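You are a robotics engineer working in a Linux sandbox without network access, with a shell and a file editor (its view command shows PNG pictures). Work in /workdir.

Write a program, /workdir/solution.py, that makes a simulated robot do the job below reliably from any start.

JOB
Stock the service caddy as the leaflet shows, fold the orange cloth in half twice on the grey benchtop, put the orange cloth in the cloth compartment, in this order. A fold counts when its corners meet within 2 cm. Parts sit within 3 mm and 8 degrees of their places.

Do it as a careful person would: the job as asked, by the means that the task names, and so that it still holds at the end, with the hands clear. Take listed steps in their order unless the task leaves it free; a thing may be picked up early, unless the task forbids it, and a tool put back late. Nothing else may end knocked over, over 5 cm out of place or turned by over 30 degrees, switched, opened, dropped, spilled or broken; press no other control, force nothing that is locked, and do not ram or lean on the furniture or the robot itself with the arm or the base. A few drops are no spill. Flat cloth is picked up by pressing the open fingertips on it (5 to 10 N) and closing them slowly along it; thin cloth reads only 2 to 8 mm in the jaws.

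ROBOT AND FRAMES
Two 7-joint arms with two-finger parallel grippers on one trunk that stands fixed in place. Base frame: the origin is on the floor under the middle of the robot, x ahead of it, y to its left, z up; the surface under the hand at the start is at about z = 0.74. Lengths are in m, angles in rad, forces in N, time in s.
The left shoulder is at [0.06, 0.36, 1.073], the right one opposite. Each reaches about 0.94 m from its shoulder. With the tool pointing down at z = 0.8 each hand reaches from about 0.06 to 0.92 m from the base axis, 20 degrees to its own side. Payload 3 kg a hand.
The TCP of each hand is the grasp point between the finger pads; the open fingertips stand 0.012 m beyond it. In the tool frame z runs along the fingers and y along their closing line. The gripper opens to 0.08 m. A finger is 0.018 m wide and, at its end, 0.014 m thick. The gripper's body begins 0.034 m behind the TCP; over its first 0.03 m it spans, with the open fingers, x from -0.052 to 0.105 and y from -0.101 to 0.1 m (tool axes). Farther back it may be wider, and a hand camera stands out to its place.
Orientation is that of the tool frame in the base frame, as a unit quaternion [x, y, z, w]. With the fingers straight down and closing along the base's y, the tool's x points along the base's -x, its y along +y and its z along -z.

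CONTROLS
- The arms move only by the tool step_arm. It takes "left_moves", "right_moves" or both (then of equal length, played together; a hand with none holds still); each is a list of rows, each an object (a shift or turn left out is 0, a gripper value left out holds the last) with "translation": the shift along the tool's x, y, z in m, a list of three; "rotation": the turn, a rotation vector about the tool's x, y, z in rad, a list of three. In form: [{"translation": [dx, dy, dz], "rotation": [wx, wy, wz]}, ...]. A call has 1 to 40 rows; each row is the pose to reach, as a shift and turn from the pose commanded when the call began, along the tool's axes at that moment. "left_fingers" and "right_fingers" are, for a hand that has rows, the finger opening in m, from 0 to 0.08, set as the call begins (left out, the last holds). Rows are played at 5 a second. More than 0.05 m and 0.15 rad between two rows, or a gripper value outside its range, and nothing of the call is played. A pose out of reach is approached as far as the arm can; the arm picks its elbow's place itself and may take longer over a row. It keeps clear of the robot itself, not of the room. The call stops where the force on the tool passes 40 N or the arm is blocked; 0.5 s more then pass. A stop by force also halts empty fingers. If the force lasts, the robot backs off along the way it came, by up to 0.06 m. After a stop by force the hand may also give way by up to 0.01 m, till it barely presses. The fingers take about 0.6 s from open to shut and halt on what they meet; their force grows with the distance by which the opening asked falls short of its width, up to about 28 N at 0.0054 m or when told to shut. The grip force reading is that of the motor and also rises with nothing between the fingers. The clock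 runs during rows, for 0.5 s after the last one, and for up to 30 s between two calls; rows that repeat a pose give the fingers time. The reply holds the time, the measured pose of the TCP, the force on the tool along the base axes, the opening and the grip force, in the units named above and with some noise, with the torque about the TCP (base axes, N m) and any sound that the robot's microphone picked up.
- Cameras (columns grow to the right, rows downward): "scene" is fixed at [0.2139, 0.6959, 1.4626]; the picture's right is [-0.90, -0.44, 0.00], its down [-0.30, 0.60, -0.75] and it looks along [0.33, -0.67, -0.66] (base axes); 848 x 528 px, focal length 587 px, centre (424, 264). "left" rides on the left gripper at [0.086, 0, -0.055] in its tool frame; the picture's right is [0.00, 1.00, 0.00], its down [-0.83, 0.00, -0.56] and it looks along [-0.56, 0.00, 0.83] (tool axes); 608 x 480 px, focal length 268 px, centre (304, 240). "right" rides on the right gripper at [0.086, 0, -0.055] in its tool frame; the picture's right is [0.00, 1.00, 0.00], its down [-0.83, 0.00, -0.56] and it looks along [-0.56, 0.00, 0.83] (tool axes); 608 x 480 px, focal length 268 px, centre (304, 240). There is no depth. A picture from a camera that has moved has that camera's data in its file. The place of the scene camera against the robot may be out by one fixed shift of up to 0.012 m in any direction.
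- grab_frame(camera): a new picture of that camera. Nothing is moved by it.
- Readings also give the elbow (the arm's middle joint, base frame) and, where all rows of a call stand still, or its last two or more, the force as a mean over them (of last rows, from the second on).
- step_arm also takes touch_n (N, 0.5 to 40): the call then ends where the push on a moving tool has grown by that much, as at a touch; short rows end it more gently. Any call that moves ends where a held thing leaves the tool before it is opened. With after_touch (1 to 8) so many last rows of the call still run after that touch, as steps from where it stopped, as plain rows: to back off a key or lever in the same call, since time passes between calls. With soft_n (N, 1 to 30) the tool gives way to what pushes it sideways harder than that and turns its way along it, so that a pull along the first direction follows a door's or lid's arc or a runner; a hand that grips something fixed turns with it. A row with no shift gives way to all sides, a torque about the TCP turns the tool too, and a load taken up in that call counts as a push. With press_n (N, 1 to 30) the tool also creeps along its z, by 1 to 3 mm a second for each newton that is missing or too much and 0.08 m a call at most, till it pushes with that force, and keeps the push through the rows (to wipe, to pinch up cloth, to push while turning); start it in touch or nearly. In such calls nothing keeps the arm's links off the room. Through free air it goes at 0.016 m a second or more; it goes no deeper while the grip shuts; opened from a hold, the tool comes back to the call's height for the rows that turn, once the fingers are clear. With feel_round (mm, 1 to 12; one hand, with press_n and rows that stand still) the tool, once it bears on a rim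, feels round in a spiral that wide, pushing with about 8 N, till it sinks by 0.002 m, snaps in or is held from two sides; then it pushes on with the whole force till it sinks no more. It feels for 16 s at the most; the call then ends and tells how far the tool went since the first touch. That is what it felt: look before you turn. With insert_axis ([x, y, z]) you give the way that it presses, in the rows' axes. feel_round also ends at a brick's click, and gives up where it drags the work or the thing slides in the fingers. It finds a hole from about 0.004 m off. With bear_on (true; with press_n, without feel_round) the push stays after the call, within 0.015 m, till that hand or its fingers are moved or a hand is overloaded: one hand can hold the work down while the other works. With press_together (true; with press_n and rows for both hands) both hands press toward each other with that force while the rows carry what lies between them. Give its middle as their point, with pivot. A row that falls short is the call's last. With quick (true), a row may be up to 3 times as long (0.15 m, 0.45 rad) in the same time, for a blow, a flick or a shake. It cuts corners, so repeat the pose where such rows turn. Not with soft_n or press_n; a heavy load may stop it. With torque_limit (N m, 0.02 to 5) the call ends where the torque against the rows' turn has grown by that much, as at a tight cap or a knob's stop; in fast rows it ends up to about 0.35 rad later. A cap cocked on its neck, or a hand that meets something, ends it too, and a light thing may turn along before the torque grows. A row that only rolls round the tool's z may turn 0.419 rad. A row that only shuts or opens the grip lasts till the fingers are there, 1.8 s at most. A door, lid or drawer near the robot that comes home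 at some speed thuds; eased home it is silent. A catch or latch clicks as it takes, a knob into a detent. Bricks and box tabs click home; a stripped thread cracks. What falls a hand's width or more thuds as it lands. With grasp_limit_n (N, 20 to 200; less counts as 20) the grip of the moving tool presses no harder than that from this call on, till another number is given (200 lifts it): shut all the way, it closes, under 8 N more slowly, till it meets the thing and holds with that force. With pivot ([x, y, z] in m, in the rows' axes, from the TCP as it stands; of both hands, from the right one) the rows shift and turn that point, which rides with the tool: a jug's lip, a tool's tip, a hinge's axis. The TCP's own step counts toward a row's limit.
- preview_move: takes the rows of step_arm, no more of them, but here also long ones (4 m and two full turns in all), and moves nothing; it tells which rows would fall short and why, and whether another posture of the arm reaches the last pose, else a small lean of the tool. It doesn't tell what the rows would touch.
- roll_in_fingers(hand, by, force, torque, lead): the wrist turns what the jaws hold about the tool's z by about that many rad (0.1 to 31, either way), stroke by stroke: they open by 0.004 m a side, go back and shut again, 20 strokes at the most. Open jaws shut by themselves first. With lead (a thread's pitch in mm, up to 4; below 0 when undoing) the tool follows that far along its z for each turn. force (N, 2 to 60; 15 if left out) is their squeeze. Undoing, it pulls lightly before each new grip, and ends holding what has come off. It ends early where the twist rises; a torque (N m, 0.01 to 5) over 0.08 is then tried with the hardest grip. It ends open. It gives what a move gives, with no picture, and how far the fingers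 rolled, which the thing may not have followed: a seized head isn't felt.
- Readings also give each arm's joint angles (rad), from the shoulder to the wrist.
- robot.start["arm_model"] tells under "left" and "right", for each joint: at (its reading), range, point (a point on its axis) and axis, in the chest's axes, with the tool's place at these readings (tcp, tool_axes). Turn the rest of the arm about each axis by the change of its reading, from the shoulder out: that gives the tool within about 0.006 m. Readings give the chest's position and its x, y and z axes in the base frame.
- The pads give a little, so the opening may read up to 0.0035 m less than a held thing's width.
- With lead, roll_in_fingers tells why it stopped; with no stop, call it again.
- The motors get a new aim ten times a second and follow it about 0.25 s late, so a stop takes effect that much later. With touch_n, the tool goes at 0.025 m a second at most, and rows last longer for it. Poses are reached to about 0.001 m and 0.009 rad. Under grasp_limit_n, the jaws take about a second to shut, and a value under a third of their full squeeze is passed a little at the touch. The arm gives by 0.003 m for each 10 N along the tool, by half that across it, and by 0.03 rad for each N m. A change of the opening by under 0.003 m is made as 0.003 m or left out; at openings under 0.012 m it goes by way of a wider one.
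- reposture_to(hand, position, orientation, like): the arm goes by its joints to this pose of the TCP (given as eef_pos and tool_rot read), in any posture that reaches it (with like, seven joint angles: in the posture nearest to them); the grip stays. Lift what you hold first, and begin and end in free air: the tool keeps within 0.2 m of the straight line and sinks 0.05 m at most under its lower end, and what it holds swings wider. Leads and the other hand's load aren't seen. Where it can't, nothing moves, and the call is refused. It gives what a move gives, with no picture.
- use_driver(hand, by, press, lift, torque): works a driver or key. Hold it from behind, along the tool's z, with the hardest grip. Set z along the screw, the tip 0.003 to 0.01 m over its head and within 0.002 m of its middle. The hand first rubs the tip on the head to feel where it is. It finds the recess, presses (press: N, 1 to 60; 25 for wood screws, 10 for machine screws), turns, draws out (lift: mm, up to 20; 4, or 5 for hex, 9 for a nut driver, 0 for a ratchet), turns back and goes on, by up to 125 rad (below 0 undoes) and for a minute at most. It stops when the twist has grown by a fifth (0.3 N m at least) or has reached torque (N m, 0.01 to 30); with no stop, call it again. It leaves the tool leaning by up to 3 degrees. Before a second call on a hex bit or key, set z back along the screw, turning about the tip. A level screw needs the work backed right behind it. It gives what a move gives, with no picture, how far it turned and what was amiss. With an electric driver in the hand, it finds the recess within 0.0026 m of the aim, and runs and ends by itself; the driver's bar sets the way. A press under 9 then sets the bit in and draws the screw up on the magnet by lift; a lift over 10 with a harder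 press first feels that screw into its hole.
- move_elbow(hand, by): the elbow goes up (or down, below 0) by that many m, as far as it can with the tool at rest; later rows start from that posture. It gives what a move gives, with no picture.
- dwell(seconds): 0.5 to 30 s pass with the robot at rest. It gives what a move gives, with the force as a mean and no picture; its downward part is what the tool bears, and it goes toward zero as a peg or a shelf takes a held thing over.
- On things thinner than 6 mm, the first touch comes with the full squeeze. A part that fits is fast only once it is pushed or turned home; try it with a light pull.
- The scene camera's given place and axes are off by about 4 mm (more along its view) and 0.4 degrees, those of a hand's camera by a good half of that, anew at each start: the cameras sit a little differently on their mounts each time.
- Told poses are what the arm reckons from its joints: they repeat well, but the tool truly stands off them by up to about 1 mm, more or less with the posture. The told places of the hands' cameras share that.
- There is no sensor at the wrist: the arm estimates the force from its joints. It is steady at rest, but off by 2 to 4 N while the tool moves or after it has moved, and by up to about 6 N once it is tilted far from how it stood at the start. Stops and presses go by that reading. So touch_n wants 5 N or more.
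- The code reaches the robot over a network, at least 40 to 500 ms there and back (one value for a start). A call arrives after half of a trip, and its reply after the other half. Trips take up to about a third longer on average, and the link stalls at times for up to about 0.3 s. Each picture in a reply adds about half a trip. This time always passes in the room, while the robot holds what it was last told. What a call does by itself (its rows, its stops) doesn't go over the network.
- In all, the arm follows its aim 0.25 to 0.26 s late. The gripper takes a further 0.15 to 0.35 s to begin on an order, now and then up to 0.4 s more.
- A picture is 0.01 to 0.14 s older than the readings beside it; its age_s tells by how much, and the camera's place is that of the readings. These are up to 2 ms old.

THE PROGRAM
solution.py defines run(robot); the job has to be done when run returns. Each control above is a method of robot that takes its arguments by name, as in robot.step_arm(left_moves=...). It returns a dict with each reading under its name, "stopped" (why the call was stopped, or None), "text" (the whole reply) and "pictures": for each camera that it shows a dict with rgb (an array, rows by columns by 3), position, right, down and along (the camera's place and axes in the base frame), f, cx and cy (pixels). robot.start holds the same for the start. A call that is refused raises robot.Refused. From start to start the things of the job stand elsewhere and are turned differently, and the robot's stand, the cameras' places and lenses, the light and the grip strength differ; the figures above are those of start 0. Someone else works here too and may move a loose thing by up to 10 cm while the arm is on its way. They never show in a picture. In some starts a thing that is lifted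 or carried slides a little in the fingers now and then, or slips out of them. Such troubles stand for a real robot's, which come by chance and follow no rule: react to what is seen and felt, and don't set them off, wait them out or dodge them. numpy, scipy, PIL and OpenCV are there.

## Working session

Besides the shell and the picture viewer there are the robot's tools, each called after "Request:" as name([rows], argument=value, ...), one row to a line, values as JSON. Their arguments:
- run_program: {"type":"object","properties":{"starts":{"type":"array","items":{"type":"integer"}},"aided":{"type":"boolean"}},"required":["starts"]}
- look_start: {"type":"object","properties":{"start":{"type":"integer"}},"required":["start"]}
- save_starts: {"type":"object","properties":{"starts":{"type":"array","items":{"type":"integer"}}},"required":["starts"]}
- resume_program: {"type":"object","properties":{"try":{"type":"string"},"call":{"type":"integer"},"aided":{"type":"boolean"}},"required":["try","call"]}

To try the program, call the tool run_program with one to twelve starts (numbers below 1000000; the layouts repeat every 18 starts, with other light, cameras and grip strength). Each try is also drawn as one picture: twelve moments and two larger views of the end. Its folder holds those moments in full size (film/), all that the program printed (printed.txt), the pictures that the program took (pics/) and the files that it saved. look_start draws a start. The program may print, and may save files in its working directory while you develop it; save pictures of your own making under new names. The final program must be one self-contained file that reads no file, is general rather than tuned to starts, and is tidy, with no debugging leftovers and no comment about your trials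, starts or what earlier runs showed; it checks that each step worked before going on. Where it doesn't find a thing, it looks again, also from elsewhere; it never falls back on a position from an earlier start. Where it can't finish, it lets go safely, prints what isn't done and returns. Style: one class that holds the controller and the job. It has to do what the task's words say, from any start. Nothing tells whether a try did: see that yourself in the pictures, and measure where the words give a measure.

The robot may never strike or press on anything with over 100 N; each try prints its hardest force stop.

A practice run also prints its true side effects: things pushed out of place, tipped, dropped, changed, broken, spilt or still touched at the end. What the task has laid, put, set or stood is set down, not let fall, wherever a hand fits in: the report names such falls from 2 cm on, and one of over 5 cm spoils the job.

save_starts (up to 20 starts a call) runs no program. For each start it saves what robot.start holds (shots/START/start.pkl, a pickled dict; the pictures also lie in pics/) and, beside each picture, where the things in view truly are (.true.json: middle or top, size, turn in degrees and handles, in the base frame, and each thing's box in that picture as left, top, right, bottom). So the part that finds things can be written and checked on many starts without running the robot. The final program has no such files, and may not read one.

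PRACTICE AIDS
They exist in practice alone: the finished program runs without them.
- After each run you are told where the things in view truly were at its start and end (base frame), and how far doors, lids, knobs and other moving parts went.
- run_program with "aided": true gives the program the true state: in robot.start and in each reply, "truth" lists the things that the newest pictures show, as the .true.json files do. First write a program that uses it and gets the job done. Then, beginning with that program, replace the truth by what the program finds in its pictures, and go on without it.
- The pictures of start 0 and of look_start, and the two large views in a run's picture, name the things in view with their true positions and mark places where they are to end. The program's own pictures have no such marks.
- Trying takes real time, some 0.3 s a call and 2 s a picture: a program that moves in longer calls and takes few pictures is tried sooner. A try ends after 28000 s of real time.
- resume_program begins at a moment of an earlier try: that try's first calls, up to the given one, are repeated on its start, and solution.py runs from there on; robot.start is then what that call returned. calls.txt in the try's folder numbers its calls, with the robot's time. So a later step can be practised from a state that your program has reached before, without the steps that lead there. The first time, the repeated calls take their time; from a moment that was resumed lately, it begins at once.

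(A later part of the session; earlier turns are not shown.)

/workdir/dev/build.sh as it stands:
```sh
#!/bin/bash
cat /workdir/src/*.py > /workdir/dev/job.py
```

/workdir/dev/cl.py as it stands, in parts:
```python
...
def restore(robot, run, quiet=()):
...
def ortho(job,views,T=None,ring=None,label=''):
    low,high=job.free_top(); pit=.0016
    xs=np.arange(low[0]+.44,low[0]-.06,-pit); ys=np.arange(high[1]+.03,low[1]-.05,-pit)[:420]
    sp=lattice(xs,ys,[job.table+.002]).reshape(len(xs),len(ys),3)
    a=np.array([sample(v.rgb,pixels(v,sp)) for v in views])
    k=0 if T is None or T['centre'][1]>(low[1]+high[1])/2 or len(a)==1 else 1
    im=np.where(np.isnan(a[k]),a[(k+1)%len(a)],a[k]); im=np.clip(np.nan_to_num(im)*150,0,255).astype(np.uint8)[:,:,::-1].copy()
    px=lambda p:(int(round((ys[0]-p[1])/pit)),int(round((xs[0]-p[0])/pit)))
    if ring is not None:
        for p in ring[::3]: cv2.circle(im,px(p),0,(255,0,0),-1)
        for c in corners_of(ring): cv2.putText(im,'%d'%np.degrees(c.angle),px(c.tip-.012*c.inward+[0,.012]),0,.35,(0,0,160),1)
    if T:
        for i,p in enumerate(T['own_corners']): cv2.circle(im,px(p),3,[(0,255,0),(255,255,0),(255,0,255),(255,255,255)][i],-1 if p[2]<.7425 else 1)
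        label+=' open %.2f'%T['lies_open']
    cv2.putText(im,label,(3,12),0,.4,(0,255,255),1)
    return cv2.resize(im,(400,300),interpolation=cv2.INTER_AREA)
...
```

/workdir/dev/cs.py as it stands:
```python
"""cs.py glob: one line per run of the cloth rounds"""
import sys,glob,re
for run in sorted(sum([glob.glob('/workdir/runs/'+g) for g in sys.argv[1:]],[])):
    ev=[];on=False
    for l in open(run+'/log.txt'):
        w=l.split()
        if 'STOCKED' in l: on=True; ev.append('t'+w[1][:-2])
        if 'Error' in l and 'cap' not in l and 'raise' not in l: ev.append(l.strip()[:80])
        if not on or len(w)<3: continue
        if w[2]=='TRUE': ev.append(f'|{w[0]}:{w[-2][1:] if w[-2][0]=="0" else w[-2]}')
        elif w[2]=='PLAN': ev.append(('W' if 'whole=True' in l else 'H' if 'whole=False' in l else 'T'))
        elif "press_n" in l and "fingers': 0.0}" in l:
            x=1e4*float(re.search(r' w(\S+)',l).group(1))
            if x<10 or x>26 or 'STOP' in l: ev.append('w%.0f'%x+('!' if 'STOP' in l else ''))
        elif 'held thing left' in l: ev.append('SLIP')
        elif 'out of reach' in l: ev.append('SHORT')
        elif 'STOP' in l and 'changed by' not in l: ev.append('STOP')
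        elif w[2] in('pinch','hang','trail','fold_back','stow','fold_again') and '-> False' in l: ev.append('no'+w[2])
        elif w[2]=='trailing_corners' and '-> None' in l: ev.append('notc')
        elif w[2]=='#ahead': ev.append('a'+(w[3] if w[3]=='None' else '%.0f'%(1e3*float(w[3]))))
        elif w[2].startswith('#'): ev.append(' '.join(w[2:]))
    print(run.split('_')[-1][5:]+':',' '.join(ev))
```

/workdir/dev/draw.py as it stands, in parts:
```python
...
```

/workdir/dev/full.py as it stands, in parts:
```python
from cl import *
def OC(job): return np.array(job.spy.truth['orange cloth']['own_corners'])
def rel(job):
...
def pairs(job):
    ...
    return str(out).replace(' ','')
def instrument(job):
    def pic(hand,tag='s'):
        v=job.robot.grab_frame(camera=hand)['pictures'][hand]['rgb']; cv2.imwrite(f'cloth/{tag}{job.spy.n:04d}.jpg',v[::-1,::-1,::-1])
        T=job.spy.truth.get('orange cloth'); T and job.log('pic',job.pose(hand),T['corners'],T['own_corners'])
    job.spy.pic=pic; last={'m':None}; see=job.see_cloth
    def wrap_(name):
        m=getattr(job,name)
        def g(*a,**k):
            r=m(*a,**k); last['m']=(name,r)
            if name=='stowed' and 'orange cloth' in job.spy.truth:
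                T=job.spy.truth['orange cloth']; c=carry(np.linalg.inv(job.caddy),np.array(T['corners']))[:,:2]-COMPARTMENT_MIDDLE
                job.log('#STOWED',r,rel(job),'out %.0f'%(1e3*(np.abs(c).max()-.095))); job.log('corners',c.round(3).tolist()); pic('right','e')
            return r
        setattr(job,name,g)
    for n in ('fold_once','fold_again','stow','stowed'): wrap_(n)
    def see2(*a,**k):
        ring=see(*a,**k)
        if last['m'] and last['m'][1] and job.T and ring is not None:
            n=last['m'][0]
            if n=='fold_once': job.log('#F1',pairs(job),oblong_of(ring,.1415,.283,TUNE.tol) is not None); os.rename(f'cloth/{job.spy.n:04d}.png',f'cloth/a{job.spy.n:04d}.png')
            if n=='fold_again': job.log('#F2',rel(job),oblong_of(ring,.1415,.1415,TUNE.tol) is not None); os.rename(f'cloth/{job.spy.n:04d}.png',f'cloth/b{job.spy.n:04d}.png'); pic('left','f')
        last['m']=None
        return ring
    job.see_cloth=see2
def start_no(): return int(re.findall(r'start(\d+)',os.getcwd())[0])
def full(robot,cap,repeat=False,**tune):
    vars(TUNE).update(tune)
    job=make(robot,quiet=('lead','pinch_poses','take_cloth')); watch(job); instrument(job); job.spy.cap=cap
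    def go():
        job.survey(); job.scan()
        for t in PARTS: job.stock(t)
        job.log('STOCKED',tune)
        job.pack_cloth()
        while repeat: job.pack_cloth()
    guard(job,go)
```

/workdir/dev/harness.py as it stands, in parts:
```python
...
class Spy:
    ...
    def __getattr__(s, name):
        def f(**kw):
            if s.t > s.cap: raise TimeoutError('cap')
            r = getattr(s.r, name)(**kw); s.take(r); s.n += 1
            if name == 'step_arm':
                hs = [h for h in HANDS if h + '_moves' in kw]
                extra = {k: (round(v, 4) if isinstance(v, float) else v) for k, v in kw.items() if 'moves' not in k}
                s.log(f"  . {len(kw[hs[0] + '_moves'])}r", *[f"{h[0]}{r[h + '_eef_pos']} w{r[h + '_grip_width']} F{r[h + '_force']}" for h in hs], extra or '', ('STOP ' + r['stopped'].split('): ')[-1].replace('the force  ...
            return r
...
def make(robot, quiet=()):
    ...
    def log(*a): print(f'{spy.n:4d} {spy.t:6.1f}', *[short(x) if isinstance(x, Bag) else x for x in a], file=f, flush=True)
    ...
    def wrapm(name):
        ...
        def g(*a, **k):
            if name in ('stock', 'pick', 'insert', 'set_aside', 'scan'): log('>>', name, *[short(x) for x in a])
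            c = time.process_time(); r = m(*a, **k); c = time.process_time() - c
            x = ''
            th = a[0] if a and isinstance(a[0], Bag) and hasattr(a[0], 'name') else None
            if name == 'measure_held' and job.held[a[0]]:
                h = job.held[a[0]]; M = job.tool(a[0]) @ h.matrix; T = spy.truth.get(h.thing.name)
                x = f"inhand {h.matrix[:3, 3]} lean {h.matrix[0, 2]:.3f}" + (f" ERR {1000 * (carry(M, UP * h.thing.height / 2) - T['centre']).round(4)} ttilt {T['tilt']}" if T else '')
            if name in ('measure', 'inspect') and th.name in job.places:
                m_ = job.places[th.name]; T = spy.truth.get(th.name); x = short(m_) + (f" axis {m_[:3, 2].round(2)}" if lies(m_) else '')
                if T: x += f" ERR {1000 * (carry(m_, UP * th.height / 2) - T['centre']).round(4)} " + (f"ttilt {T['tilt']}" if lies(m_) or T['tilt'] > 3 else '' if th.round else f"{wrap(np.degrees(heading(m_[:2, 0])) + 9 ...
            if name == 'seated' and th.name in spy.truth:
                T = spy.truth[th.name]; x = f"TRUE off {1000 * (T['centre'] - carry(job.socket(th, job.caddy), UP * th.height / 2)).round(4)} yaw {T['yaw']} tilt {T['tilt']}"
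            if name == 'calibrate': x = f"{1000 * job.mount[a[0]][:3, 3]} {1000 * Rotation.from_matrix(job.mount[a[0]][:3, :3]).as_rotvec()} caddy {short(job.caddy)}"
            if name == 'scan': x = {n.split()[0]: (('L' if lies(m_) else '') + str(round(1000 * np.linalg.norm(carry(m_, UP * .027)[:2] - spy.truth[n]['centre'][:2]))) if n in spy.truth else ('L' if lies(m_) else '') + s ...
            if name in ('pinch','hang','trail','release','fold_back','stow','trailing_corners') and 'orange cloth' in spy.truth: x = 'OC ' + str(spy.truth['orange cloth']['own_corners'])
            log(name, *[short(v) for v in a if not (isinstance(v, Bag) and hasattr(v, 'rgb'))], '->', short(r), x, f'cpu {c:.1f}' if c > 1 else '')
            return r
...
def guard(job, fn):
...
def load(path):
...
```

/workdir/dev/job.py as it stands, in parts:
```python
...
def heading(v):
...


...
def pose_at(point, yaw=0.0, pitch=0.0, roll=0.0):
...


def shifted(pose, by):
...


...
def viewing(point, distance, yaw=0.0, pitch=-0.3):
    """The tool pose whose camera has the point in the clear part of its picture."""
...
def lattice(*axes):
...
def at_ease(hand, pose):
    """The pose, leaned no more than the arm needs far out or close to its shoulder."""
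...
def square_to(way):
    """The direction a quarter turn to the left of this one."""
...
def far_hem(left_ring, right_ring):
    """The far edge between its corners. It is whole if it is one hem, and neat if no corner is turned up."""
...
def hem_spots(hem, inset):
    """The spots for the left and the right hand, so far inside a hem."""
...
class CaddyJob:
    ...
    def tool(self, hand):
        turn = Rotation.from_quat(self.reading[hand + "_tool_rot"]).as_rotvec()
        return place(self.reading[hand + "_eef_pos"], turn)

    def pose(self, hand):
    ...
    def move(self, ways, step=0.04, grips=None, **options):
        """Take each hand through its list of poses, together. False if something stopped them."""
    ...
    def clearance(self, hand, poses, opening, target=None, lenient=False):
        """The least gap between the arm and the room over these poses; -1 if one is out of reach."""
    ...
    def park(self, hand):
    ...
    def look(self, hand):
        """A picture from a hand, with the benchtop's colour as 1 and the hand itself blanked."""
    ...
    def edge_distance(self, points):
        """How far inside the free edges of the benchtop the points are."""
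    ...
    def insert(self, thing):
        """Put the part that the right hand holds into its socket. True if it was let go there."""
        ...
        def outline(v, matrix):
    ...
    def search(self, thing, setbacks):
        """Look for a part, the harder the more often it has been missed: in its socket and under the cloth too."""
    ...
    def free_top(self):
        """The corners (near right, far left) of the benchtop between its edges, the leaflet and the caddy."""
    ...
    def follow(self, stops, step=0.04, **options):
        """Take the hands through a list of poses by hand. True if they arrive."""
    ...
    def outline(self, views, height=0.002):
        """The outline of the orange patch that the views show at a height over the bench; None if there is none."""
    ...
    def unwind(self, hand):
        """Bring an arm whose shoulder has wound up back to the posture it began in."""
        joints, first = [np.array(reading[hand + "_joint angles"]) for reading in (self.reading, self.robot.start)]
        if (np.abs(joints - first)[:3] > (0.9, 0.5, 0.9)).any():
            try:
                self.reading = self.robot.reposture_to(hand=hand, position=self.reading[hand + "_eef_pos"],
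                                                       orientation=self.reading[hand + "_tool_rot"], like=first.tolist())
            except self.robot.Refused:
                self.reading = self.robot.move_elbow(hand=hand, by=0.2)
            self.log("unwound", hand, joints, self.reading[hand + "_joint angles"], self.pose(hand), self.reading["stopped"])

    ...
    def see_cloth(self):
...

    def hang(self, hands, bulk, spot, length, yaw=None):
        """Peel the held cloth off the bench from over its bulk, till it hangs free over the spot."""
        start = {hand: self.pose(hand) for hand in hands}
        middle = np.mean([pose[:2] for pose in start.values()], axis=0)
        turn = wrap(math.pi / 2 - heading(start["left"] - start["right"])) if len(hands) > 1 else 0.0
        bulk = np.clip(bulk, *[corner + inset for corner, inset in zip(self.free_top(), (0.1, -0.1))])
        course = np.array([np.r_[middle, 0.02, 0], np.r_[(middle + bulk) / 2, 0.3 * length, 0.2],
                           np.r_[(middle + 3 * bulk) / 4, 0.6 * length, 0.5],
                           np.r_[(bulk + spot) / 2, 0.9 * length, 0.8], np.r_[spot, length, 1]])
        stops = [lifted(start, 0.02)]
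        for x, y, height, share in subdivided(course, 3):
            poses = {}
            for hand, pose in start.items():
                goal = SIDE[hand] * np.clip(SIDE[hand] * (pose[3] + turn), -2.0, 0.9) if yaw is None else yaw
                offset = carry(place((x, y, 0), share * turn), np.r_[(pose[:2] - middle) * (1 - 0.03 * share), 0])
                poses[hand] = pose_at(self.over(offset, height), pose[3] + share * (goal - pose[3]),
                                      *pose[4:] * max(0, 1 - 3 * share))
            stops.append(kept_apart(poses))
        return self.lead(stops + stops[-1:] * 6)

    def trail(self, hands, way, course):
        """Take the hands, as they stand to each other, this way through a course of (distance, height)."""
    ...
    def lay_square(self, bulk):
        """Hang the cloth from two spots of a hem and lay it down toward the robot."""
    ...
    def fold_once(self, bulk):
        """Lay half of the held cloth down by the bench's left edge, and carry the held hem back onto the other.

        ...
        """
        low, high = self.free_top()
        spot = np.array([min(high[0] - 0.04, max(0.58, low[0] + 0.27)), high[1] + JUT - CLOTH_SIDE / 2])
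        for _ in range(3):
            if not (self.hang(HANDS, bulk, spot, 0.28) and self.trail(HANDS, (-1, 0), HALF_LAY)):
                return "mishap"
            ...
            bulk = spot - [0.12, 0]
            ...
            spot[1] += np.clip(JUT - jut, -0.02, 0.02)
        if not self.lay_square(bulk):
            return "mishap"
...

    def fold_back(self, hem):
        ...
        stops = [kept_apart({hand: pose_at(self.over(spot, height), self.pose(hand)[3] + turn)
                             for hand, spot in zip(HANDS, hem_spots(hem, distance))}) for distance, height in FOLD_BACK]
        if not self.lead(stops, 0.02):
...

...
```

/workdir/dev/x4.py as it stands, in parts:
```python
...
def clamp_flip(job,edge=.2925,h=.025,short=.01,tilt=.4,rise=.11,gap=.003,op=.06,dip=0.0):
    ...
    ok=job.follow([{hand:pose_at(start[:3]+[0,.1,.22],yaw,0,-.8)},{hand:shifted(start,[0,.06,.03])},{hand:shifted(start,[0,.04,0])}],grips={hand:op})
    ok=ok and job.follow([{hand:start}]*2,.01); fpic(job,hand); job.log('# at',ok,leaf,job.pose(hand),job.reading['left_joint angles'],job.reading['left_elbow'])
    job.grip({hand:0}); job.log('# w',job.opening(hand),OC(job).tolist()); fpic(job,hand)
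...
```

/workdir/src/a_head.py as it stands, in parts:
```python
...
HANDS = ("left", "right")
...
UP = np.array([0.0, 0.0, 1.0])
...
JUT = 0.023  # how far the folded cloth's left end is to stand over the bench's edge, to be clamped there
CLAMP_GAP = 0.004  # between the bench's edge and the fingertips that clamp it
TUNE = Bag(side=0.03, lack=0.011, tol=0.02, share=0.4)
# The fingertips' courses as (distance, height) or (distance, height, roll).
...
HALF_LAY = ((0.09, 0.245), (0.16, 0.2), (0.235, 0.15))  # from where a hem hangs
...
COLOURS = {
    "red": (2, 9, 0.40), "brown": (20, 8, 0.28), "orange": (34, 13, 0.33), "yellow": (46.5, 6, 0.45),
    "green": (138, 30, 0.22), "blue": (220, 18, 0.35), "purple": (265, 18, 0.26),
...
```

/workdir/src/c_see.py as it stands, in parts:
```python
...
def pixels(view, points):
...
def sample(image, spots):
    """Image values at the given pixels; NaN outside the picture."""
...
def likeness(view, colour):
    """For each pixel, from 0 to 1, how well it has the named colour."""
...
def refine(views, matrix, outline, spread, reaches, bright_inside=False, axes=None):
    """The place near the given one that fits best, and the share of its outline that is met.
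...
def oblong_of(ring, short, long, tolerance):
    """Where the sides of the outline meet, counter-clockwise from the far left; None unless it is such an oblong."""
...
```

```bash
cd /workdir; sed -i 's/"orange": (34, 13, 0.33)/"orange": (35, 12, 0.42)/' src/a_head.py; sh dev/build.sh
python - <<'E'
s=open('dev/cl.py').read()
s=s.replace("        for c in corners_of(ring): cv2.putText(im,'%d'%np.degrees(c.angle),px(c.tip-.012*c.inward+[0,.012]),0,.35,(0,0,160),1)\n","")
s=s.replace("ys=np.arange(high[1]+.03,low[1]-.05,-pit)[:420]","ys=np.arange(high[1]+.05,low[1]-.05,-pit)[:420]")
open('dev/cl.py','w').write(s)
s=open('dev/full.py').read()
s=s.replace("for n in ('fold_once','fold_again','stow','stowed'): wrap_(n)","for n in ('open_cloth','fold_again','stow','stowed'): wrap_(n)")
s=s.replace("if n=='fold_once': job.log('#F1',pairs(job),oblong_of(ring,.1415,.283,TUNE.tol) is not None);","if n=='open_cloth' and last['m'][1]=='first fold': job.log('#F1',pairs(job),oblong_of(ring,.1415,.283,TUNE.tol) is not None);")
s=s.replace("quiet=('lead','pinch_poses','take_cloth')","quiet=QC").replace("def OC(job)","QC=('lead','pinch_poses','take_cloth','tip_plans','opening_plans','overview','unwind','holds_cloth','touch_cloth')\ndef OC(job)")
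s+='''def again(robot,run,cap=1e9,**tune):
    vars(TUNE).update(tune)
    job=restore(robot,run,QC); instrument(job); job.spy.cap=job.spy.t+cap; job.log('STOCKED'); guard(job,job.pack_cloth)
'''
open('dev/full.py','w').write(s)
s=open('dev/harness.py').read()
s=s.replace("            if name == 'step_arm':","            if name == 'reposture_to': s.log('  . reposture', r['stopped'])\n            if name == 'step_arm':").replace("'fold_back','stow','trailing_corners')","'fold_back','stow','fold_again','smooth_corners')")
open('dev/harness.py','w').write(s)
open('dev/cs.py','w').write('''"""cs.py glob: one line per run of the cloth rounds"""
import sys,glob,re
for run in sorted(sum([glob.glob('/workdir/runs/'+g) for g in sys.argv[1:]],[])):
    ev=[];on=False
    for l in open(run+'/log.txt'):
        w=l.split()
        if 'STOCKED' in l: on=True; ev.append('t'+w[1][:-2])
        if 'Error' in l and 'cap' not in l and 'raise' not in l: ev.append(l.strip()[:80])
        if not on or len(w)<3: continue
        if w[2]=='TRUE': ev.append(f'|{w[0]}:{w[-2][1:] if w[-2][0]=="0" else w[-2]}')
        elif w[2]=='PLAN':
            k=re.search(r'kind=(\\w+)',l).group(1)
            ev.append(('W' if 'neat=True hands' in l else 'V' if 'whole=True neat=False hands' in l else 'H') if k=='hem' else k[0].upper())
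        elif w[2]=='smooth_corners': ev.append('s')
        elif "press_n" in l and "fingers': 0.0}" in l:
            x=1e4*float(re.search(r' w(\\S+)',l).group(1))
            if x<10 or x>45 or 'STOP' in l: ev.append('w%.0f'%x+('!' if 'STOP' in l else ''))
        elif 'held thing left' in l: ev.append('SLIP')
        elif 'out of reach' in l: ev.append('SHORT')
        elif 'STOP' in l and 'changed by' not in l: ev.append('STOP')
        elif w[2] in('pinch','hang','trail','stow','fold_again') and '-> False' in l: ev.append('no'+w[2])
        elif w[2]=='trailing':
            ev.append('tr:'+('None' if w[3]=='None' else ','.join('%.0f'%(1e3*float(x)) if q=='True' else 'x' for q,x in re.findall(r'square=(\\w+).*?lack=([\\d.]+)',l))+'/%.0f'%(1e3*float(re.search(r'width=([\\d.]+)',l).group(1)))))
        elif w[2]=='#bench': pass
        elif w[2].startswith('#'): ev.append(' '.join(w[2:]).replace('True','+').replace('False','-'))
        last=w[1]
    print(run.split('_')[-1][5:]+':',' '.join(ev),'T'+last[:-2] if on else '')
''')
open('solution.py','w').write('''import sys
sys.path.insert(0, '/workdir/dev')
from full import *
def run(robot):
    again(robot,'015',200)
''')
E
cd dev; python - <<'E'
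from cl import *
for run in sorted(glob.glob('../runs/030_*')):
    ps=sorted(glob.glob(run+'/views/*.pkl'))[-4:]
    for p in ps:
        v,job,T=load(p)
        if v.hand=='left':
            low,high=job.free_top(); sp=lattice(np.arange(low[0],high[0],.002),np.arange(high[1]+.003,high[1]+.06,.002),[job.table])
            l=sample(likeness(v,'orange'),pixels(v,sp)); m=cv2.erode((np.nan_to_num(likeness(v,'orange'))>.3).astype(np.uint8),np.ones((5,5)))>0; hsv=cv2.cvtColor(np.nan_to_num(v.rgb),cv2.COLOR_RGB2HSV)[m]
            b,sh=refine([v],job.bench,bench_outline,(0.003, 0.003, 0, 0, 0, 0.005), (4, 2, 1.5), True)
            print(run[-7:],'%.3f'%np.nanmean(l>.3),np.percentile(hsv[:,:2],[2,98],axis=0).astype(float).round(2).tolist(),'%.2f'%sh,(1e3*(b[:2,3]-T['grey benchtop']['top'][:2])).round(1),'%.4f'%heading(b[:2,0])); break
E
```

```text
_start0 0.000 [[32.44, 0.67], [36.16, 0.84]] 0.98 [ 0.7 -0.9] 0.0002
_start1 0.000 [[29.51, 0.55], [36.26, 0.85]] 1.00 [-4.3  0.9] 0.0000
start10 0.000 [[32.46, 0.61], [36.62, 0.8]] 1.00 [-0.5  2.4] -0.0038
start13 0.000 [[30.22, 0.54], [35.79, 0.83]] 1.00 [-1.7 -0.4] 0.0020
start17 0.000 [[30.77, 0.53], [36.56, 0.82]] 1.00 [-1.3  2.8] 0.0045
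_start2 0.000 [[32.37, 0.63], [36.52, 0.82]] 1.00 [-0.1  0.8] 0.0013
_start3 0.000 [[29.66, 0.54], [35.53, 0.88]] 1.00 [-1.5  0. ] 0.0017
_start4 0.000 [[29.36, 0.51], [35.5, 0.89]] 1.00 [-1.7  0.2] 0.0033
_start6 0.000 [[31.25, 0.59], [35.88, 0.82]] 1.00 [-1.9  0.8] 0.0019
_start7 0.000 [[31.93, 0.62], [35.98, 0.86]] 0.88 [0.6 1.4] 0.0006
_start8 0.000 [[31.41, 0.55], [36.91, 0.89]] 0.95 [-0.3  2.4] 0.0008
```

Request:
resume_program(try="015_start5", call=204, aided=true)

```text
start 5: the program ran to its end; ended at 615 s after 86 calls; force stops 0; side effects: none; picture: runs/041_start5/film.png
truly, at the start (base frame, m): white cleaner bottle middle [0.373, 0.054, 0.776], turned 152.0 degrees; black battery pack middle [0.698, 0.254, 0.769], turned 89.0 degrees; green screw tube middle [0.532, 0.179, 0.769], turned 71.0 degrees; brown oil bottle middle [0.423, 0.228, 0.77], turned -49.0 degrees; yellow grease pot middle [0.301, 0.086, 0.76], turned -54.0 degrees; purple fuse box middle [0.304, 0.007, 0.76], turned -100.0 degrees; blue servo tester middle [0.498, 0.258, 0.767], turned 123.0 degrees; red horn box middle [0.452, 0.111, 0.761], turned -155.0 degrees; orange cloth middle [0.389, -0.144, 0.761], its own corners [[0.489, -0.13, 0.741], [0.423, -0.193, 0.741], [0.333, -0.155, 0.743], [0.438, -0.104, 0.76]], 21% lying open; grey benchtop top [0.543, -0.125, 0.74], turned -90.0 degrees; cloth compartment top [0.396, -0.403, 0.744], turned -90.0 degrees; service caddy leaflet middle [0.698, 0.0, 0.873], turned -88.0 degrees; service caddy middle [0.455, -0.403, 0.752], turned -90.0 degrees
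truly, at the end (base frame, m): white cleaner bottle middle [0.583, -0.333, 0.78], turned -149.0 degrees; black battery pack middle [0.583, -0.379, 0.773], turned 90.0 degrees; green screw tube middle [0.583, -0.427, 0.773], turned 132.0 degrees; brown oil bottle middle [0.583, -0.474, 0.774], turned 6.0 degrees; yellow grease pot middle [0.521, -0.333, 0.764], turned -46.0 degrees; purple fuse box middle [0.521, -0.379, 0.764], turned -90.0 degrees; blue servo tester middle [0.522, -0.427, 0.771], turned 90.0 degrees; red horn box middle [0.521, -0.474, 0.765], turned -90.0 degrees; orange cloth middle [0.413, 0.176, 0.742], its own corners [[0.478, 0.319, 0.729], [0.461, 0.319, 0.731], [0.476, 0.03, 0.741], [0.492, 0.042, 0.747]], 49% lying open; grey benchtop top [0.543, -0.125, 0.74], turned -90.0 degrees; cloth compartment top [0.396, -0.403, 0.744], turned -90.0 degrees; service caddy middle [0.455, -0.403, 0.752], turned -90.0 degrees; teal t-shirt middle [0.455, -0.771, 0.779], its own corners (two of the hem, then the upper outer ends) [[0.451, -0.852, 0.746], [0.433, -0.776, 0.745], [0.554, -0.754, 0.745], [0.382, -0.832, 0.747]], the middle of its top edge [0.508, -0.679, 0.746], 17% lying open; white basket middle [0.465, -0.78, 0.78], turned 0.0 degrees; service caddy leaflet middle [0.698, 0.0, 0.873], turned -88.0 degrees
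EXC TimeoutError('cap')
```

```bash
cd /workdir; python dev/cs.py '041_*'; grep -h "unwound\|reposture\|#bench" runs/041_start5/log.txt | cut -c1-250; python dev/pick.py 5 300 041_start5
```

```text
5: t413 |6:.76 s |12:.76 W tr:11,2/282 #jut 32 |31:.79 s |37:.8 V |53:.75 s |59:.75 W tr:8,2/278 #jut 0 tr:5,3/287 #jut 33 tr:3,3/287 #jut 24 |84:.49 #F1 [[-17,0,2],[16,12,6]] + #leaf 15 Ts
   3  414.7 #bench 0.86 [ 0.541  -0.1215] [ 0.5413 -0.1228] -0.0008609659237592738
  51  534.1   . reposture None
  51  534.1 unwound left [-0.646 -0.267  1.045  2.3    0.325  1.241  0.211] [-1.396, 0.424, 1.915, 2.304, -0.288, 1.23, 0.723] [ 0.4508  0.1558  1.0239 -0.0003 -0.2487  0.0141] None
```

View /tmp/a.png

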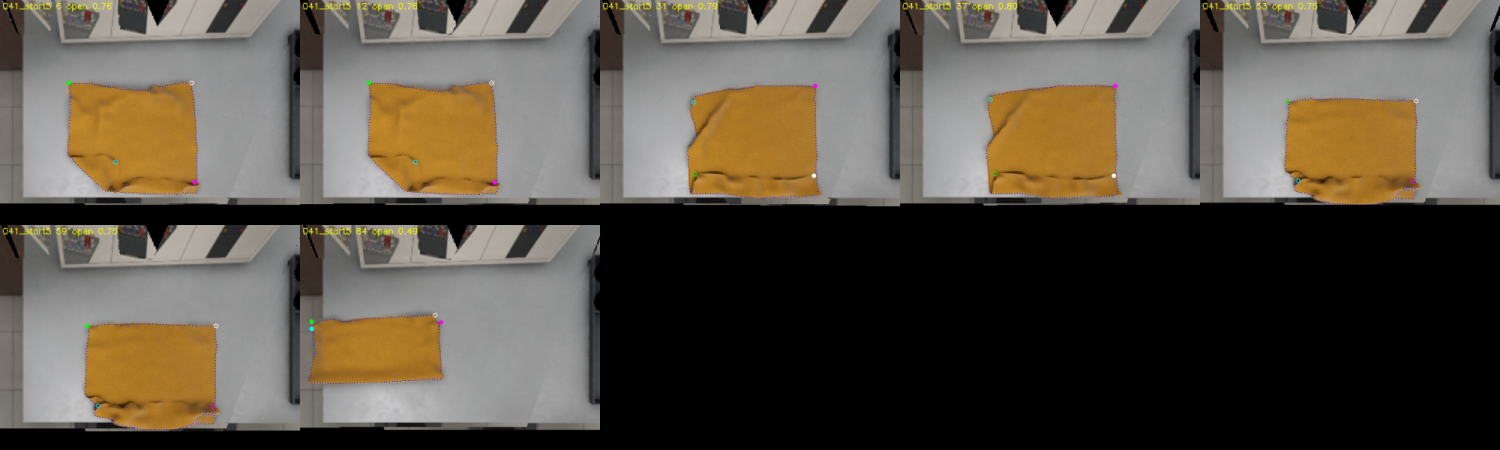

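```bash
cd /workdir; awk '$1>=59 && $1<=84' runs/041_start5/log.txt | grep -v "^ *[0-9]* *[0-9.]* *\. [0-9]r.*press_n" | sed 's/F\[[^]]*\]//g' | cut -c1-330
cat > solution.py <<'E'
import sys
sys.path.insert(0, '/workdir/dev')
from full import *
def run(robot):
    job=make(robot); first=robot.start['left_joint angles']; h='left'
    def j(t): print(t,np.round(job.reading[h+'_joint angles'],2).tolist(),job.reading[h+'_elbow'],job.reading['t'])
    def rep(like): 
        job.reading=robot.reposture_to(hand=h,position=job.reading[h+'_eef_pos'],orientation=job.reading[h+'_tool_rot'],like=list(like)); j('rep')
    job.move({'right':[pose_at((.45,-.3,1.05))],h:[pose_at((.45,.156,1.024),0,-.25)]}); j('at')
    now=list(job.reading[h+'_joint angles'])
    rep([2.3,-.9,-1.6,2.1,-.8,1.6,.8]); print(job.reading['text'][:150])
    rep(first); rep(now); rep([2.3,-.9,-1.6,2.1,-.8,1.6,.8])
    job.reading=robot.move_elbow(hand=h,by=.2); j('elbow'); rep(now)
E
```

```text
  59  547.5 see_cloth -> arr(529, 2)  
  59  547.5 TRUE [[0.467, 0.149, 0.742], [0.29, 0.125, 0.767], [0.288, -0.131, 0.744], [0.468, -0.139, 0.743]] 0.75 0.767
  59  547.5 PLAN {kind=hem holds=(([0.4565, 0.1159], -1.5896), ([0.4523, -0.1086], -1.5896)) hem={left={index=324 square=True tip=[0.471, 0.1456] side=[-0.9957, 0.0929] lack=0.0057} right={index=183 square=True tip=[0.4657, -0.1388] side=[0.0483, 0.9988] lack=0.0033} width=0.2845 along=[-0.0188, -0.9998] whole=True neat=True} wh
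  60  552.7   . 17r l[0.4563, 0.1156, 0.7824] w0.04  r[0.4526, -0.1077, 0.7828] w0.04  {'left_fingers': 0.04, 'right_fingers': 0.04}  
  61  554.5   . 6r l[0.4565, 0.1163, 0.755] w0.04  {'touch_n': 10}  
  64  559.1   . 6r r[0.4526, -0.1092, 0.7554] w0.04  {'touch_n': 10}  
  66  562.2 pinch {left:[0.4565, 0.1159, 0.7524, -1.5896, -0.0, 0.0], right:[0.4523, -0.1086, 0.7524, 1.552, -0.0, 0.0]} -> True OC [[0.458, 0.139, 0.753], [0.304, 0.124, 0.765], [0.308, -0.138, 0.747], [0.461, -0.129, 0.753]] 
  67  569.2   . 31r l[0.5608, 0.2856, 1.0307] w0.0018  r[0.5631, 0.0663, 1.0288] w0.0018    
  67  569.2 hang (left, right) [0.3536, -0.0019] [0.5617, 0.1765] 0.2800 -> True OC [[0.562, 0.309, 1.03], [0.531, 0.291, 0.769], [0.52, 0.028, 0.776], [0.572, 0.045, 1.029]] 
  68  572.8   . 15r l[0.3253, 0.2856, 0.904] w0.0018  r[0.3282, 0.0673, 0.903] w0.0018    
  68  572.8 trail (left, right) (-1, 0) ((0.0900, 0.2450), (0.1600, 0.2000), (0.2350, 0.1500)) -> True OC [[0.326, 0.309, 0.904], [0.448, 0.294, 0.758], [0.475, 0.022, 0.741], [0.336, 0.046, 0.903]] 
  70  572.8 trailing {left={index=382 square=True tip=[0.4473, 0.3008] side=[-0.9776, -0.2103] lack=0.0078} right={index=164 square=True tip=[0.4748, 0.0243] side=[0.0596, 0.9982] lack=0.0024} width=0.2779 along=[0.0988, -0.9951] whole=True neat=True}
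  70  572.8 #jut 0
  71  580.4   . 32r l[0.562, 0.3035, 1.0319] w0.0018  r[0.5614, 0.09, 1.0332] w0.0018    
  71  580.4 hang (left, right) [0.4417, 0.1765] [0.5617, 0.1965] 0.2800 -> True OC [[0.563, 0.327, 1.03], [0.544, 0.314, 0.769], [0.556, 0.038, 0.776], [0.57, 0.069, 1.033]] 
  72  584.1   . 15r l[0.3267, 0.3046, 0.9034] w0.0018  r[0.3267, 0.0909, 0.9022] w0.0018    
  72  584.1 trail (left, right) (-1, 0) ((0.0900, 0.2450), (0.1600, 0.2000), (0.2350, 0.1500)) -> True OC [[0.327, 0.328, 0.902], [0.466, 0.326, 0.748], [0.473, 0.04, 0.741], [0.336, 0.07, 0.902]] 
  74  584.1 trailing {left={index=387 square=True tip=[0.469, 0.3284] side=[-0.9983, -0.0579] lack=0.0047} right={index=210 square=True tip=[0.4738, 0.0418] side=[0.0799, 0.9968] lack=0.0030} width=0.2867 along=[0.0167, -0.9999] whole=True neat=True}
  74  584.1 #jut 33
  75  591.7   . 32r l[0.5625, 0.2902, 1.0317] w0.0018  r[0.5616, 0.0832, 1.0326] w0.0021    
  75  591.7 hang (left, right) [0.4417, 0.1965] [0.5617, 0.1868] 0.2800 -> True OC [[0.564, 0.313, 1.029], [0.54, 0.308, 0.766], [0.54, 0.028, 0.776], [0.571, 0.062, 1.032]] 
  76  595.4   . 15r l[0.3267, 0.2896, 0.9021] w0.0018  r[0.3264, 0.0829, 0.9031] w0.0021    
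  76  595.4 trail (left, right) (-1, 0) ((0.0900, 0.2450), (0.1600, 0.2000), (0.2350, 0.1500)) -> True OC [[0.328, 0.313, 0.9], [0.468, 0.317, 0.747], [0.47, 0.031, 0.741], [0.335, 0.062, 0.902]] 
  78  595.4 trailing {left={index=347 square=True tip=[0.4678, 0.3196] side=[-0.9999, -0.0153] lack=0.0026} right={index=189 square=True tip=[0.471, 0.033] side=[0.0693, 0.9976] lack=0.0031} width=0.2867 along=[0.0114, -0.9999] whole=True neat=True}
  78  595.4 #jut 24
  79  600.0   . 17r l[0.4607, 0.29, 0.7571] w0.0018  r[0.4631, 0.0633, 0.7576] w0.0021    
  80  602.0   . 4r l[0.4611, 0.2901, 0.7571] w0.0398  r[0.463, 0.0633, 0.7576] w0.04  {'left_fingers': 0.04, 'right_fingers': 0.04}  
  81  603.9   . 6r l[0.4601, 0.3699, 0.9123] w0.0398  r[0.4631, -0.0168, 0.9122] w0.04    
  81  603.9 release (left, right) -> None OC [[0.478, 0.319, 0.729], [0.461, 0.319, 0.731], [0.476, 0.03, 0.741], [0.492, 0.042, 0.747]] 
  81  603.9 fold_back {left={index=347 square=True tip=[0.4678, 0.3196] side=[-0.9999, -0.0153] lack=0.0026} right={index=189 square=True tip=[0.471, 0.033] side=[0.0693, 0.9976] lack=0.0031} width=0.2867 along=[0.0114, -0.9999] whole=True neat=True} -> first fold OC [[0.478, 0.319, 0.729], [0.461, 0.319, 0.731], [0.476, 0.03, 0
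  81  603.9 fold_once [0.3536, -0.0019] -> first fold  
  81  603.9 open_cloth arr(529, 2) (stocking, smoothing, hem, smoothing, hem, smoothing) -> first fold  
  82  607.5   . 14r l[0.4504, 0.1556, 1.0221] w0.0398  r[0.4508, -0.1637, 1.0237] w0.04  {'left_fingers': 0.04, 'right_fingers': 0.04}  
  84  607.5 see_cloth -> arr(427, 2)  
  84  607.5 TRUE [[0.478, 0.319, 0.729], [0.461, 0.319, 0.731], [0.476, 0.03, 0.741], [0.492, 0.042, 0.747]] 0.49 0.756
  84  607.5 #F1 [[-17,0,2],[16,12,6]] True
  84  607.5 #leaf 15
```

Request:
run_program(starts=[5])

```text
start 5: the program ran to its end; ended at 18 s after 7 calls; force stops 0; side effects: none; picture: runs/042_start5/film.png
truly, at the start (base frame, m): white cleaner bottle middle [0.373, 0.054, 0.776], turned 152.0 degrees; black battery pack middle [0.698, 0.254, 0.769], turned 89.0 degrees; green screw tube middle [0.532, 0.179, 0.769], turned 71.0 degrees; brown oil bottle middle [0.423, 0.228, 0.77], turned -49.0 degrees; yellow grease pot middle [0.301, 0.086, 0.76], turned -54.0 degrees; purple fuse box middle [0.304, 0.007, 0.76], turned -100.0 degrees; blue servo tester middle [0.498, 0.258, 0.767], turned 123.0 degrees; red horn box middle [0.452, 0.111, 0.761], turned -155.0 degrees; orange cloth middle [0.389, -0.144, 0.761], its own corners [[0.489, -0.13, 0.741], [0.423, -0.193, 0.741], [0.333, -0.155, 0.743], [0.438, -0.104, 0.76]], 21% lying open; grey benchtop top [0.543, -0.125, 0.74], turned -90.0 degrees; cloth compartment top [0.396, -0.403, 0.744], turned -90.0 degrees; service caddy leaflet middle [0.698, 0.0, 0.873], turned -88.0 degrees; service caddy middle [0.455, -0.403, 0.752], turned -90.0 degrees
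truly, at the end (base frame, m): white cleaner bottle middle [0.373, 0.054, 0.776], turned 152.0 degrees; black battery pack middle [0.698, 0.254, 0.769], turned 89.0 degrees; green screw tube middle [0.532, 0.179, 0.769], turned 71.0 degrees; brown oil bottle middle [0.423, 0.228, 0.77], turned -49.0 degrees; yellow grease pot middle [0.301, 0.086, 0.76], turned -54.0 degrees; purple fuse box middle [0.304, 0.007, 0.76], turned -100.0 degrees; blue servo tester middle [0.498, 0.258, 0.767], turned 123.0 degrees; red horn box middle [0.452, 0.111, 0.761], turned -155.0 degrees; orange cloth middle [0.389, -0.144, 0.761], its own corners [[0.489, -0.13, 0.741], [0.423, -0.193, 0.741], [0.333, -0.155, 0.743], [0.438, -0.104, 0.76]], 21% lying open; grey benchtop top [0.543, -0.125, 0.74], turned -90.0 degrees; cloth compartment top [0.396, -0.403, 0.744], turned -90.0 degrees; service caddy middle [0.455, -0.403, 0.752], turned -90.0 degrees; service caddy leaflet middle [0.698, 0.0, 0.873], turned -88.0 degrees
at [0.26, -0.14, 0.18, 2.32, 0.13, 1.19, 0.37] [0.091, 0.3369, 1.3971] 1.6
rep [1.95, -0.81, -1.33, 2.28, -0.62, 1.38, 1.0] [0.2139, 0.53, 1.3061] 5.2
t: 5.2
left_eef_pos: [0.4498, 0.1558, 1.0236]
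left_tool_rot: [0.001, 0.992, 0.004, -0.124]
left_force: [2.1, 0.2, 0.9]
left_ft_torque: [0.08, 0.27, 0.
rep [0.41, -0.14, 0.03, 2.32, 0.11, 1.19, 0.38] [0.0951, 0.3421, 1.397] 8.5
rep [0.3, -0.14, 0.14, 2.32, 0.13, 1.19, 0.37] [0.0919, 0.338, 1.397] 9.6
rep [1.95, -0.81, -1.33, 2.28, -0.62, 1.38, 1.0] [0.213, 0.5309, 1.3049] 13.2
elbow [1.45, -0.25, -0.97, 2.32, -0.1, 1.18, 0.56] [0.1231, 0.4, 1.391] 14.9
rep [0.27, -0.14, 0.17, 2.32, 0.13, 1.18, 0.37] [0.091, 0.337, 1.3969] 17.7
```

```bash
cd /workdir; grep -n "" runs/041_start5/calls.txt | tail -8 | cut -c1-120
cat > solution.py <<'E'
import sys
sys.path.insert(0, '/workdir/dev')
from full import *
def run(robot):
    job=restore(robot,'041',QC); instrument(job)
    def go():
        job.see_cloth(); o=OC(job)
        for hand,c,yaws in (('right',o[2],(0,1.57,2.4)),('left',o[0],(0,-1.57,-2.4))):
            job.park(OTHER[hand])
            for yaw in yaws:
                job.follow([{hand:viewing(np.r_[c[:2],.74],.125,yaw,-.1)}],grips={hand:.08})
                v=job.look(hand); u,w=pixels(v,np.r_[c[:2],.742]).astype(int)
                im=np.clip(np.nan_to_num(v.rgb)*170,0,255).astype(np.uint8)[:,:,::-1].copy()
                for p in o: cv2.circle(im,tuple(pixels(v,p).round().astype(int).tolist()),0,(255,0,0),-1)
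                im=np.pad(im,((100,100),(100,100),(0,0)))[w+25:w+175,u:u+200]
                cv2.imwrite(f'cloth/s{job.spy.n:04d}.jpg',cv2.resize(im[::-1,::-1],None,fx=3,fy=3,interpolation=cv2.INTER_CUBIC))
    guard(job,go)
E
```

```text
283:283 600.0 s step_arm
284:284 602.0 s step_arm
285:285 603.9 s step_arm
286:286 607.5 s step_arm
287:287 607.6 s grab_frame
288:288 607.9 s grab_frame
289:289 611.1 s step_arm
290:290 614.7 s step_arm
```

Request:
resume_program(try="041_start5", call=288, aided=true)

```text
start 5: the program ran to its end; ended at 634 s after 17 calls; force stops 0; side effects: none; picture: runs/043_start5/film.png
truly, at the start (base frame, m): white cleaner bottle middle [0.373, 0.054, 0.776], turned 152.0 degrees; black battery pack middle [0.698, 0.254, 0.769], turned 89.0 degrees; green screw tube middle [0.532, 0.179, 0.769], turned 71.0 degrees; brown oil bottle middle [0.423, 0.228, 0.77], turned -49.0 degrees; yellow grease pot middle [0.301, 0.086, 0.76], turned -54.0 degrees; purple fuse box middle [0.304, 0.007, 0.76], turned -100.0 degrees; blue servo tester middle [0.498, 0.258, 0.767], turned 123.0 degrees; red horn box middle [0.452, 0.111, 0.761], turned -155.0 degrees; orange cloth middle [0.389, -0.144, 0.761], its own corners [[0.489, -0.13, 0.741], [0.423, -0.193, 0.741], [0.333, -0.155, 0.743], [0.438, -0.104, 0.76]], 21% lying open; grey benchtop top [0.543, -0.125, 0.74], turned -90.0 degrees; cloth compartment top [0.396, -0.403, 0.744], turned -90.0 degrees; service caddy leaflet middle [0.698, 0.0, 0.873], turned -88.0 degrees; service caddy middle [0.455, -0.403, 0.752], turned -90.0 degrees
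truly, at the end (base frame, m): white cleaner bottle middle [0.583, -0.333, 0.78], turned -149.0 degrees; black battery pack middle [0.583, -0.379, 0.773], turned 90.0 degrees; green screw tube middle [0.583, -0.427, 0.773], turned 132.0 degrees; brown oil bottle middle [0.583, -0.474, 0.774], turned 6.0 degrees; yellow grease pot middle [0.521, -0.333, 0.764], turned -46.0 degrees; purple fuse box middle [0.521, -0.379, 0.764], turned -90.0 degrees; blue servo tester middle [0.522, -0.427, 0.771], turned 90.0 degrees; red horn box middle [0.521, -0.474, 0.765], turned -90.0 degrees; orange cloth middle [0.413, 0.176, 0.742], its own corners [[0.478, 0.319, 0.729], [0.461, 0.319, 0.731], [0.476, 0.03, 0.741], [0.492, 0.042, 0.747]], 49% lying open; grey benchtop top [0.543, -0.125, 0.74], turned -90.0 degrees; cloth compartment top [0.396, -0.403, 0.744], turned -90.0 degrees; service caddy middle [0.455, -0.403, 0.752], turned -90.0 degrees; teal t-shirt middle [0.455, -0.771, 0.779], its own corners (two of the hem, then the upper outer ends) [[0.451, -0.852, 0.746], [0.433, -0.776, 0.745], [0.554, -0.754, 0.745], [0.382, -0.832, 0.747]], the middle of its top edge [0.508, -0.679, 0.746], 17% lying open; white basket middle [0.465, -0.78, 0.78], turned 0.0 degrees; service caddy leaflet middle [0.698, 0.0, 0.873], turned -88.0 degrees
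OK 17
```

```bash
cd /workdir; python dev/pick.py 3 520 043_start5:0-999:s
```

```text
(no output)
```

View /tmp/a.png

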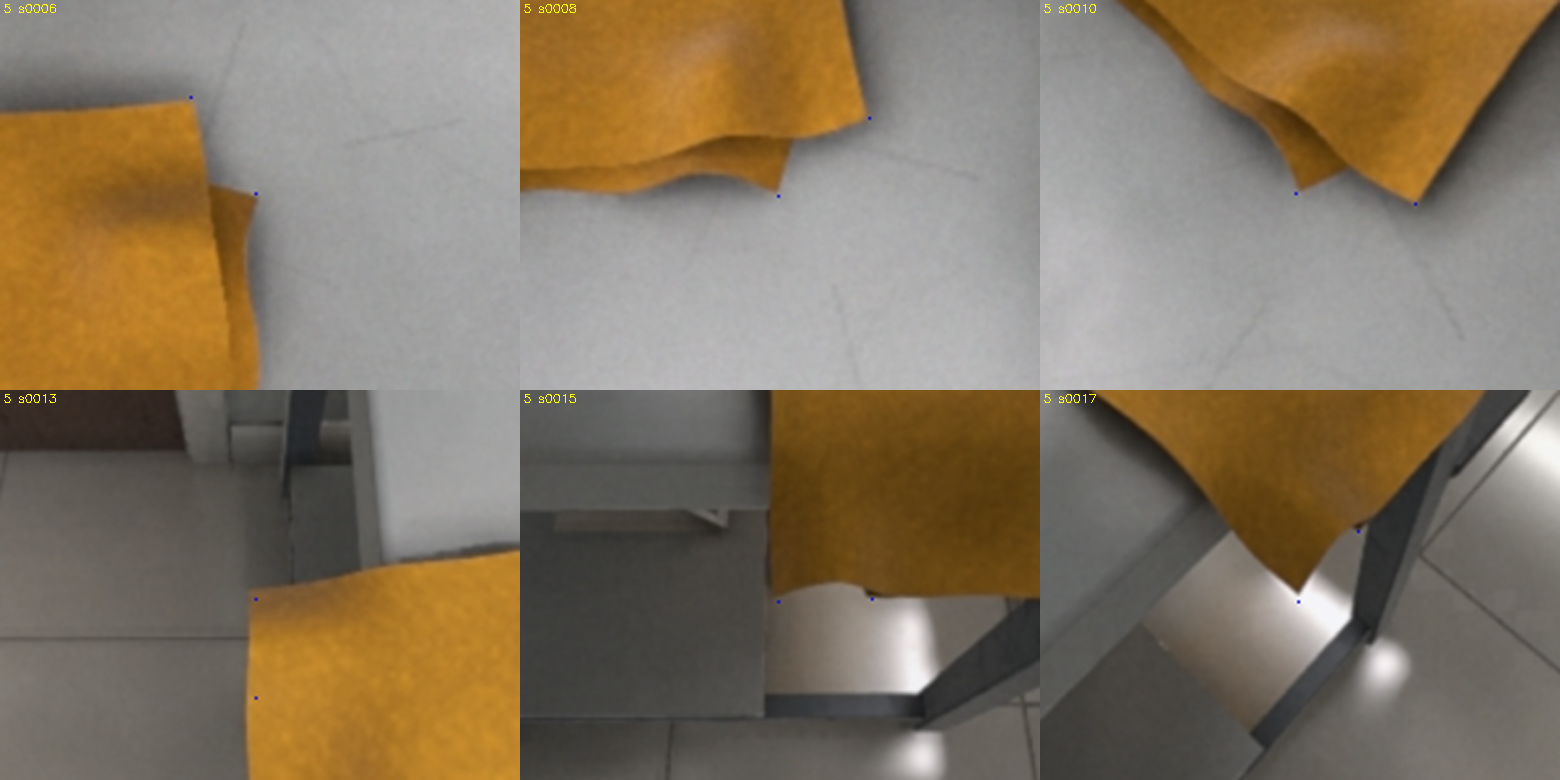

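```bash
cd /workdir; python - <<'E'
f=open('src/f_cloth.py').read()
f=f.replace('''    def hang(self, hands, bulk, spot, length, yaw=None):
        """Peel the held cloth off the bench from over its bulk, till it hangs free over the spot."""''','''    def hang(self, hands, bulk, spot, length, yaw=None, slack=0.03):
        """Peel the held cloth off the bench from over its bulk, till it hangs free over the spot."""''').replace("(1 - 0.03 * share)","(1 - slack * share)")
a=f.index("        for _ in range(3):\n            if not (self.hang(HANDS, bulk, spot, 0.28)"); b=f.index("        if not self.lay_square(bulk):")
f=f[:a]+'''        for attempt in range(5):
            if not (self.hang(HANDS, bulk, spot, 0.28, slack=0.01 * (attempt == 0)) and self.trail(HANDS, (-1, 0), HALF_LAY)):
                return "mishap"
            rings = [self.outline([self.look(hand)]) for hand in HANDS]
            hem = None if any(ring is None for ring in rings) else far_hem(*rings)
            bulk = spot - [0.12, 0]
            self.log("trailing", hem)
            if hem is not None and hem.neat:
                jut = -self.edge_distance(np.r_[hem.left.tip - 0.056 * square_to(hem.along), 0])
                self.log("#j%.0f" % (1e3 * jut))
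                if abs(jut - JUT) < 0.009:
                    return self.fold_back(hem)
                spot[1] += np.clip(0.7 * (JUT - jut), -0.015, 0.015)
            elif attempt >= 1 + (hem is not None and hem.whole):
                break
'''+f[b:]
f=f.replace('''        joints, first = [np.array(reading[hand + "_joint angles"]) for reading in (self.reading, self.robot.start)]
        if (np.abs(joints - first)[:3] > (0.9, 0.5, 0.9)).any():
''','''        first = np.array(self.robot.start[hand + "_joint angles"])
        for _ in range(2):
            joints = np.array(self.reading[hand + "_joint angles"])
            if (np.abs(joints - first)[:3] < (1.1, 0.6, 1.1)).all():
                return
''')
f=f.replace("zip(HANDS, hem_spots(hem, distance))","zip(HANDS, hem_spots(hem, distance + TUNE.flap))")
open('src/f_cloth.py','w').write(f)
h=open('src/a_head.py').read()
h=h.replace("TUNE = Bag(side=0.03, lack=0.011,","TUNE = Bag(side=0.03, flap=0.014, lack=0.009,")
open('src/a_head.py','w').write(h)
s=open('dev/full.py').read()
s=s.replace("def instrument(job):\n","""def closeup(job,hand,c,yaws,tag):
    for yaw in yaws:
        p=next((p for p in [at_ease(hand,viewing(np.r_[c[:2],.742],d,yaw,pt)) for d,pt in ((.15,-.1),(.15,.15),(.18,.2),(.22,.2))] if job.clearance(hand,[p],.08,'cloth')>.015),None)
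        if p is None or not job.follow([{hand:shifted(p,UP*.04)},{hand:p}],grips={hand:.08}): continue
        v=job.look(hand); u,w=pixels(v,np.r_[c[:2],.742]).astype(int); job.log('CLOSE',tag,hand,yaw)
        im=np.clip(np.nan_to_num(v.rgb)*170,0,255).astype(np.uint8)[:,:,::-1].copy()
        for q in OC(job): cv2.circle(im,tuple(pixels(v,q).round().astype(int).tolist()),0,(255,0,0),-1)
        im=np.pad(im,((100,100),(100,100),(0,0)))[w+40:w+160,u+20:u+180]
        cv2.imwrite(f'cloth/{tag}{job.spy.n:04d}.jpg',cv2.resize(im[::-1,::-1],None,fx=3,fy=3,interpolation=cv2.INTER_CUBIC))
def instrument(job):
""")
s=s.replace("        last['m']=None\n        return ring","""            o=OC(job)
            if n=='open_cloth' and last['m'][1]=='first fold':
                closeup(job,'left',o[o[:,1].argmax()],(0,),'c'); job.follow([{'left':shifted(job.pose('left'),[0,.05,.1])}]); closeup(job,'right',o[o[:,1].argmin()],(0,),'c'); job.follow([{'right':shifted(job.pose('right'),[0,-.05,.1])}])
            if n=='fold_again':
                job.park('left'); closeup(job,'right',np.median(o,axis=0),(0,1.7),'d'); job.follow([{'right':shifted(job.pose('right'),[0,0,.08])}])
        last['m']=None
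        return ring""").replace("; pic('left','f')","").replace("pic('right','e')","closeup(job,'right',np.median(OC(job),axis=0),(0,1.7),'e')")
open('dev/full.py','w').write(s)
s=open('dev/cs.py').read()
s=s.replace("if on else '')","if on else '')").replace("        last=w[1]","        if w[0].isdigit(): last=w[1]")
open('dev/cs.py','w').write(s)
open('solution.py','w').write('''import sys
sys.path.insert(0, '/workdir/dev')
from full import *
def run(robot):
    full(robot,1000,True,**(dict(side=.014,flap=0) if start_no() in (1,4,6,8,10,13) else {}))
''')
E
sh dev/build.sh; python -m pyflakes dev/job.py 2>/dev/null
```

```text
(no output)
```

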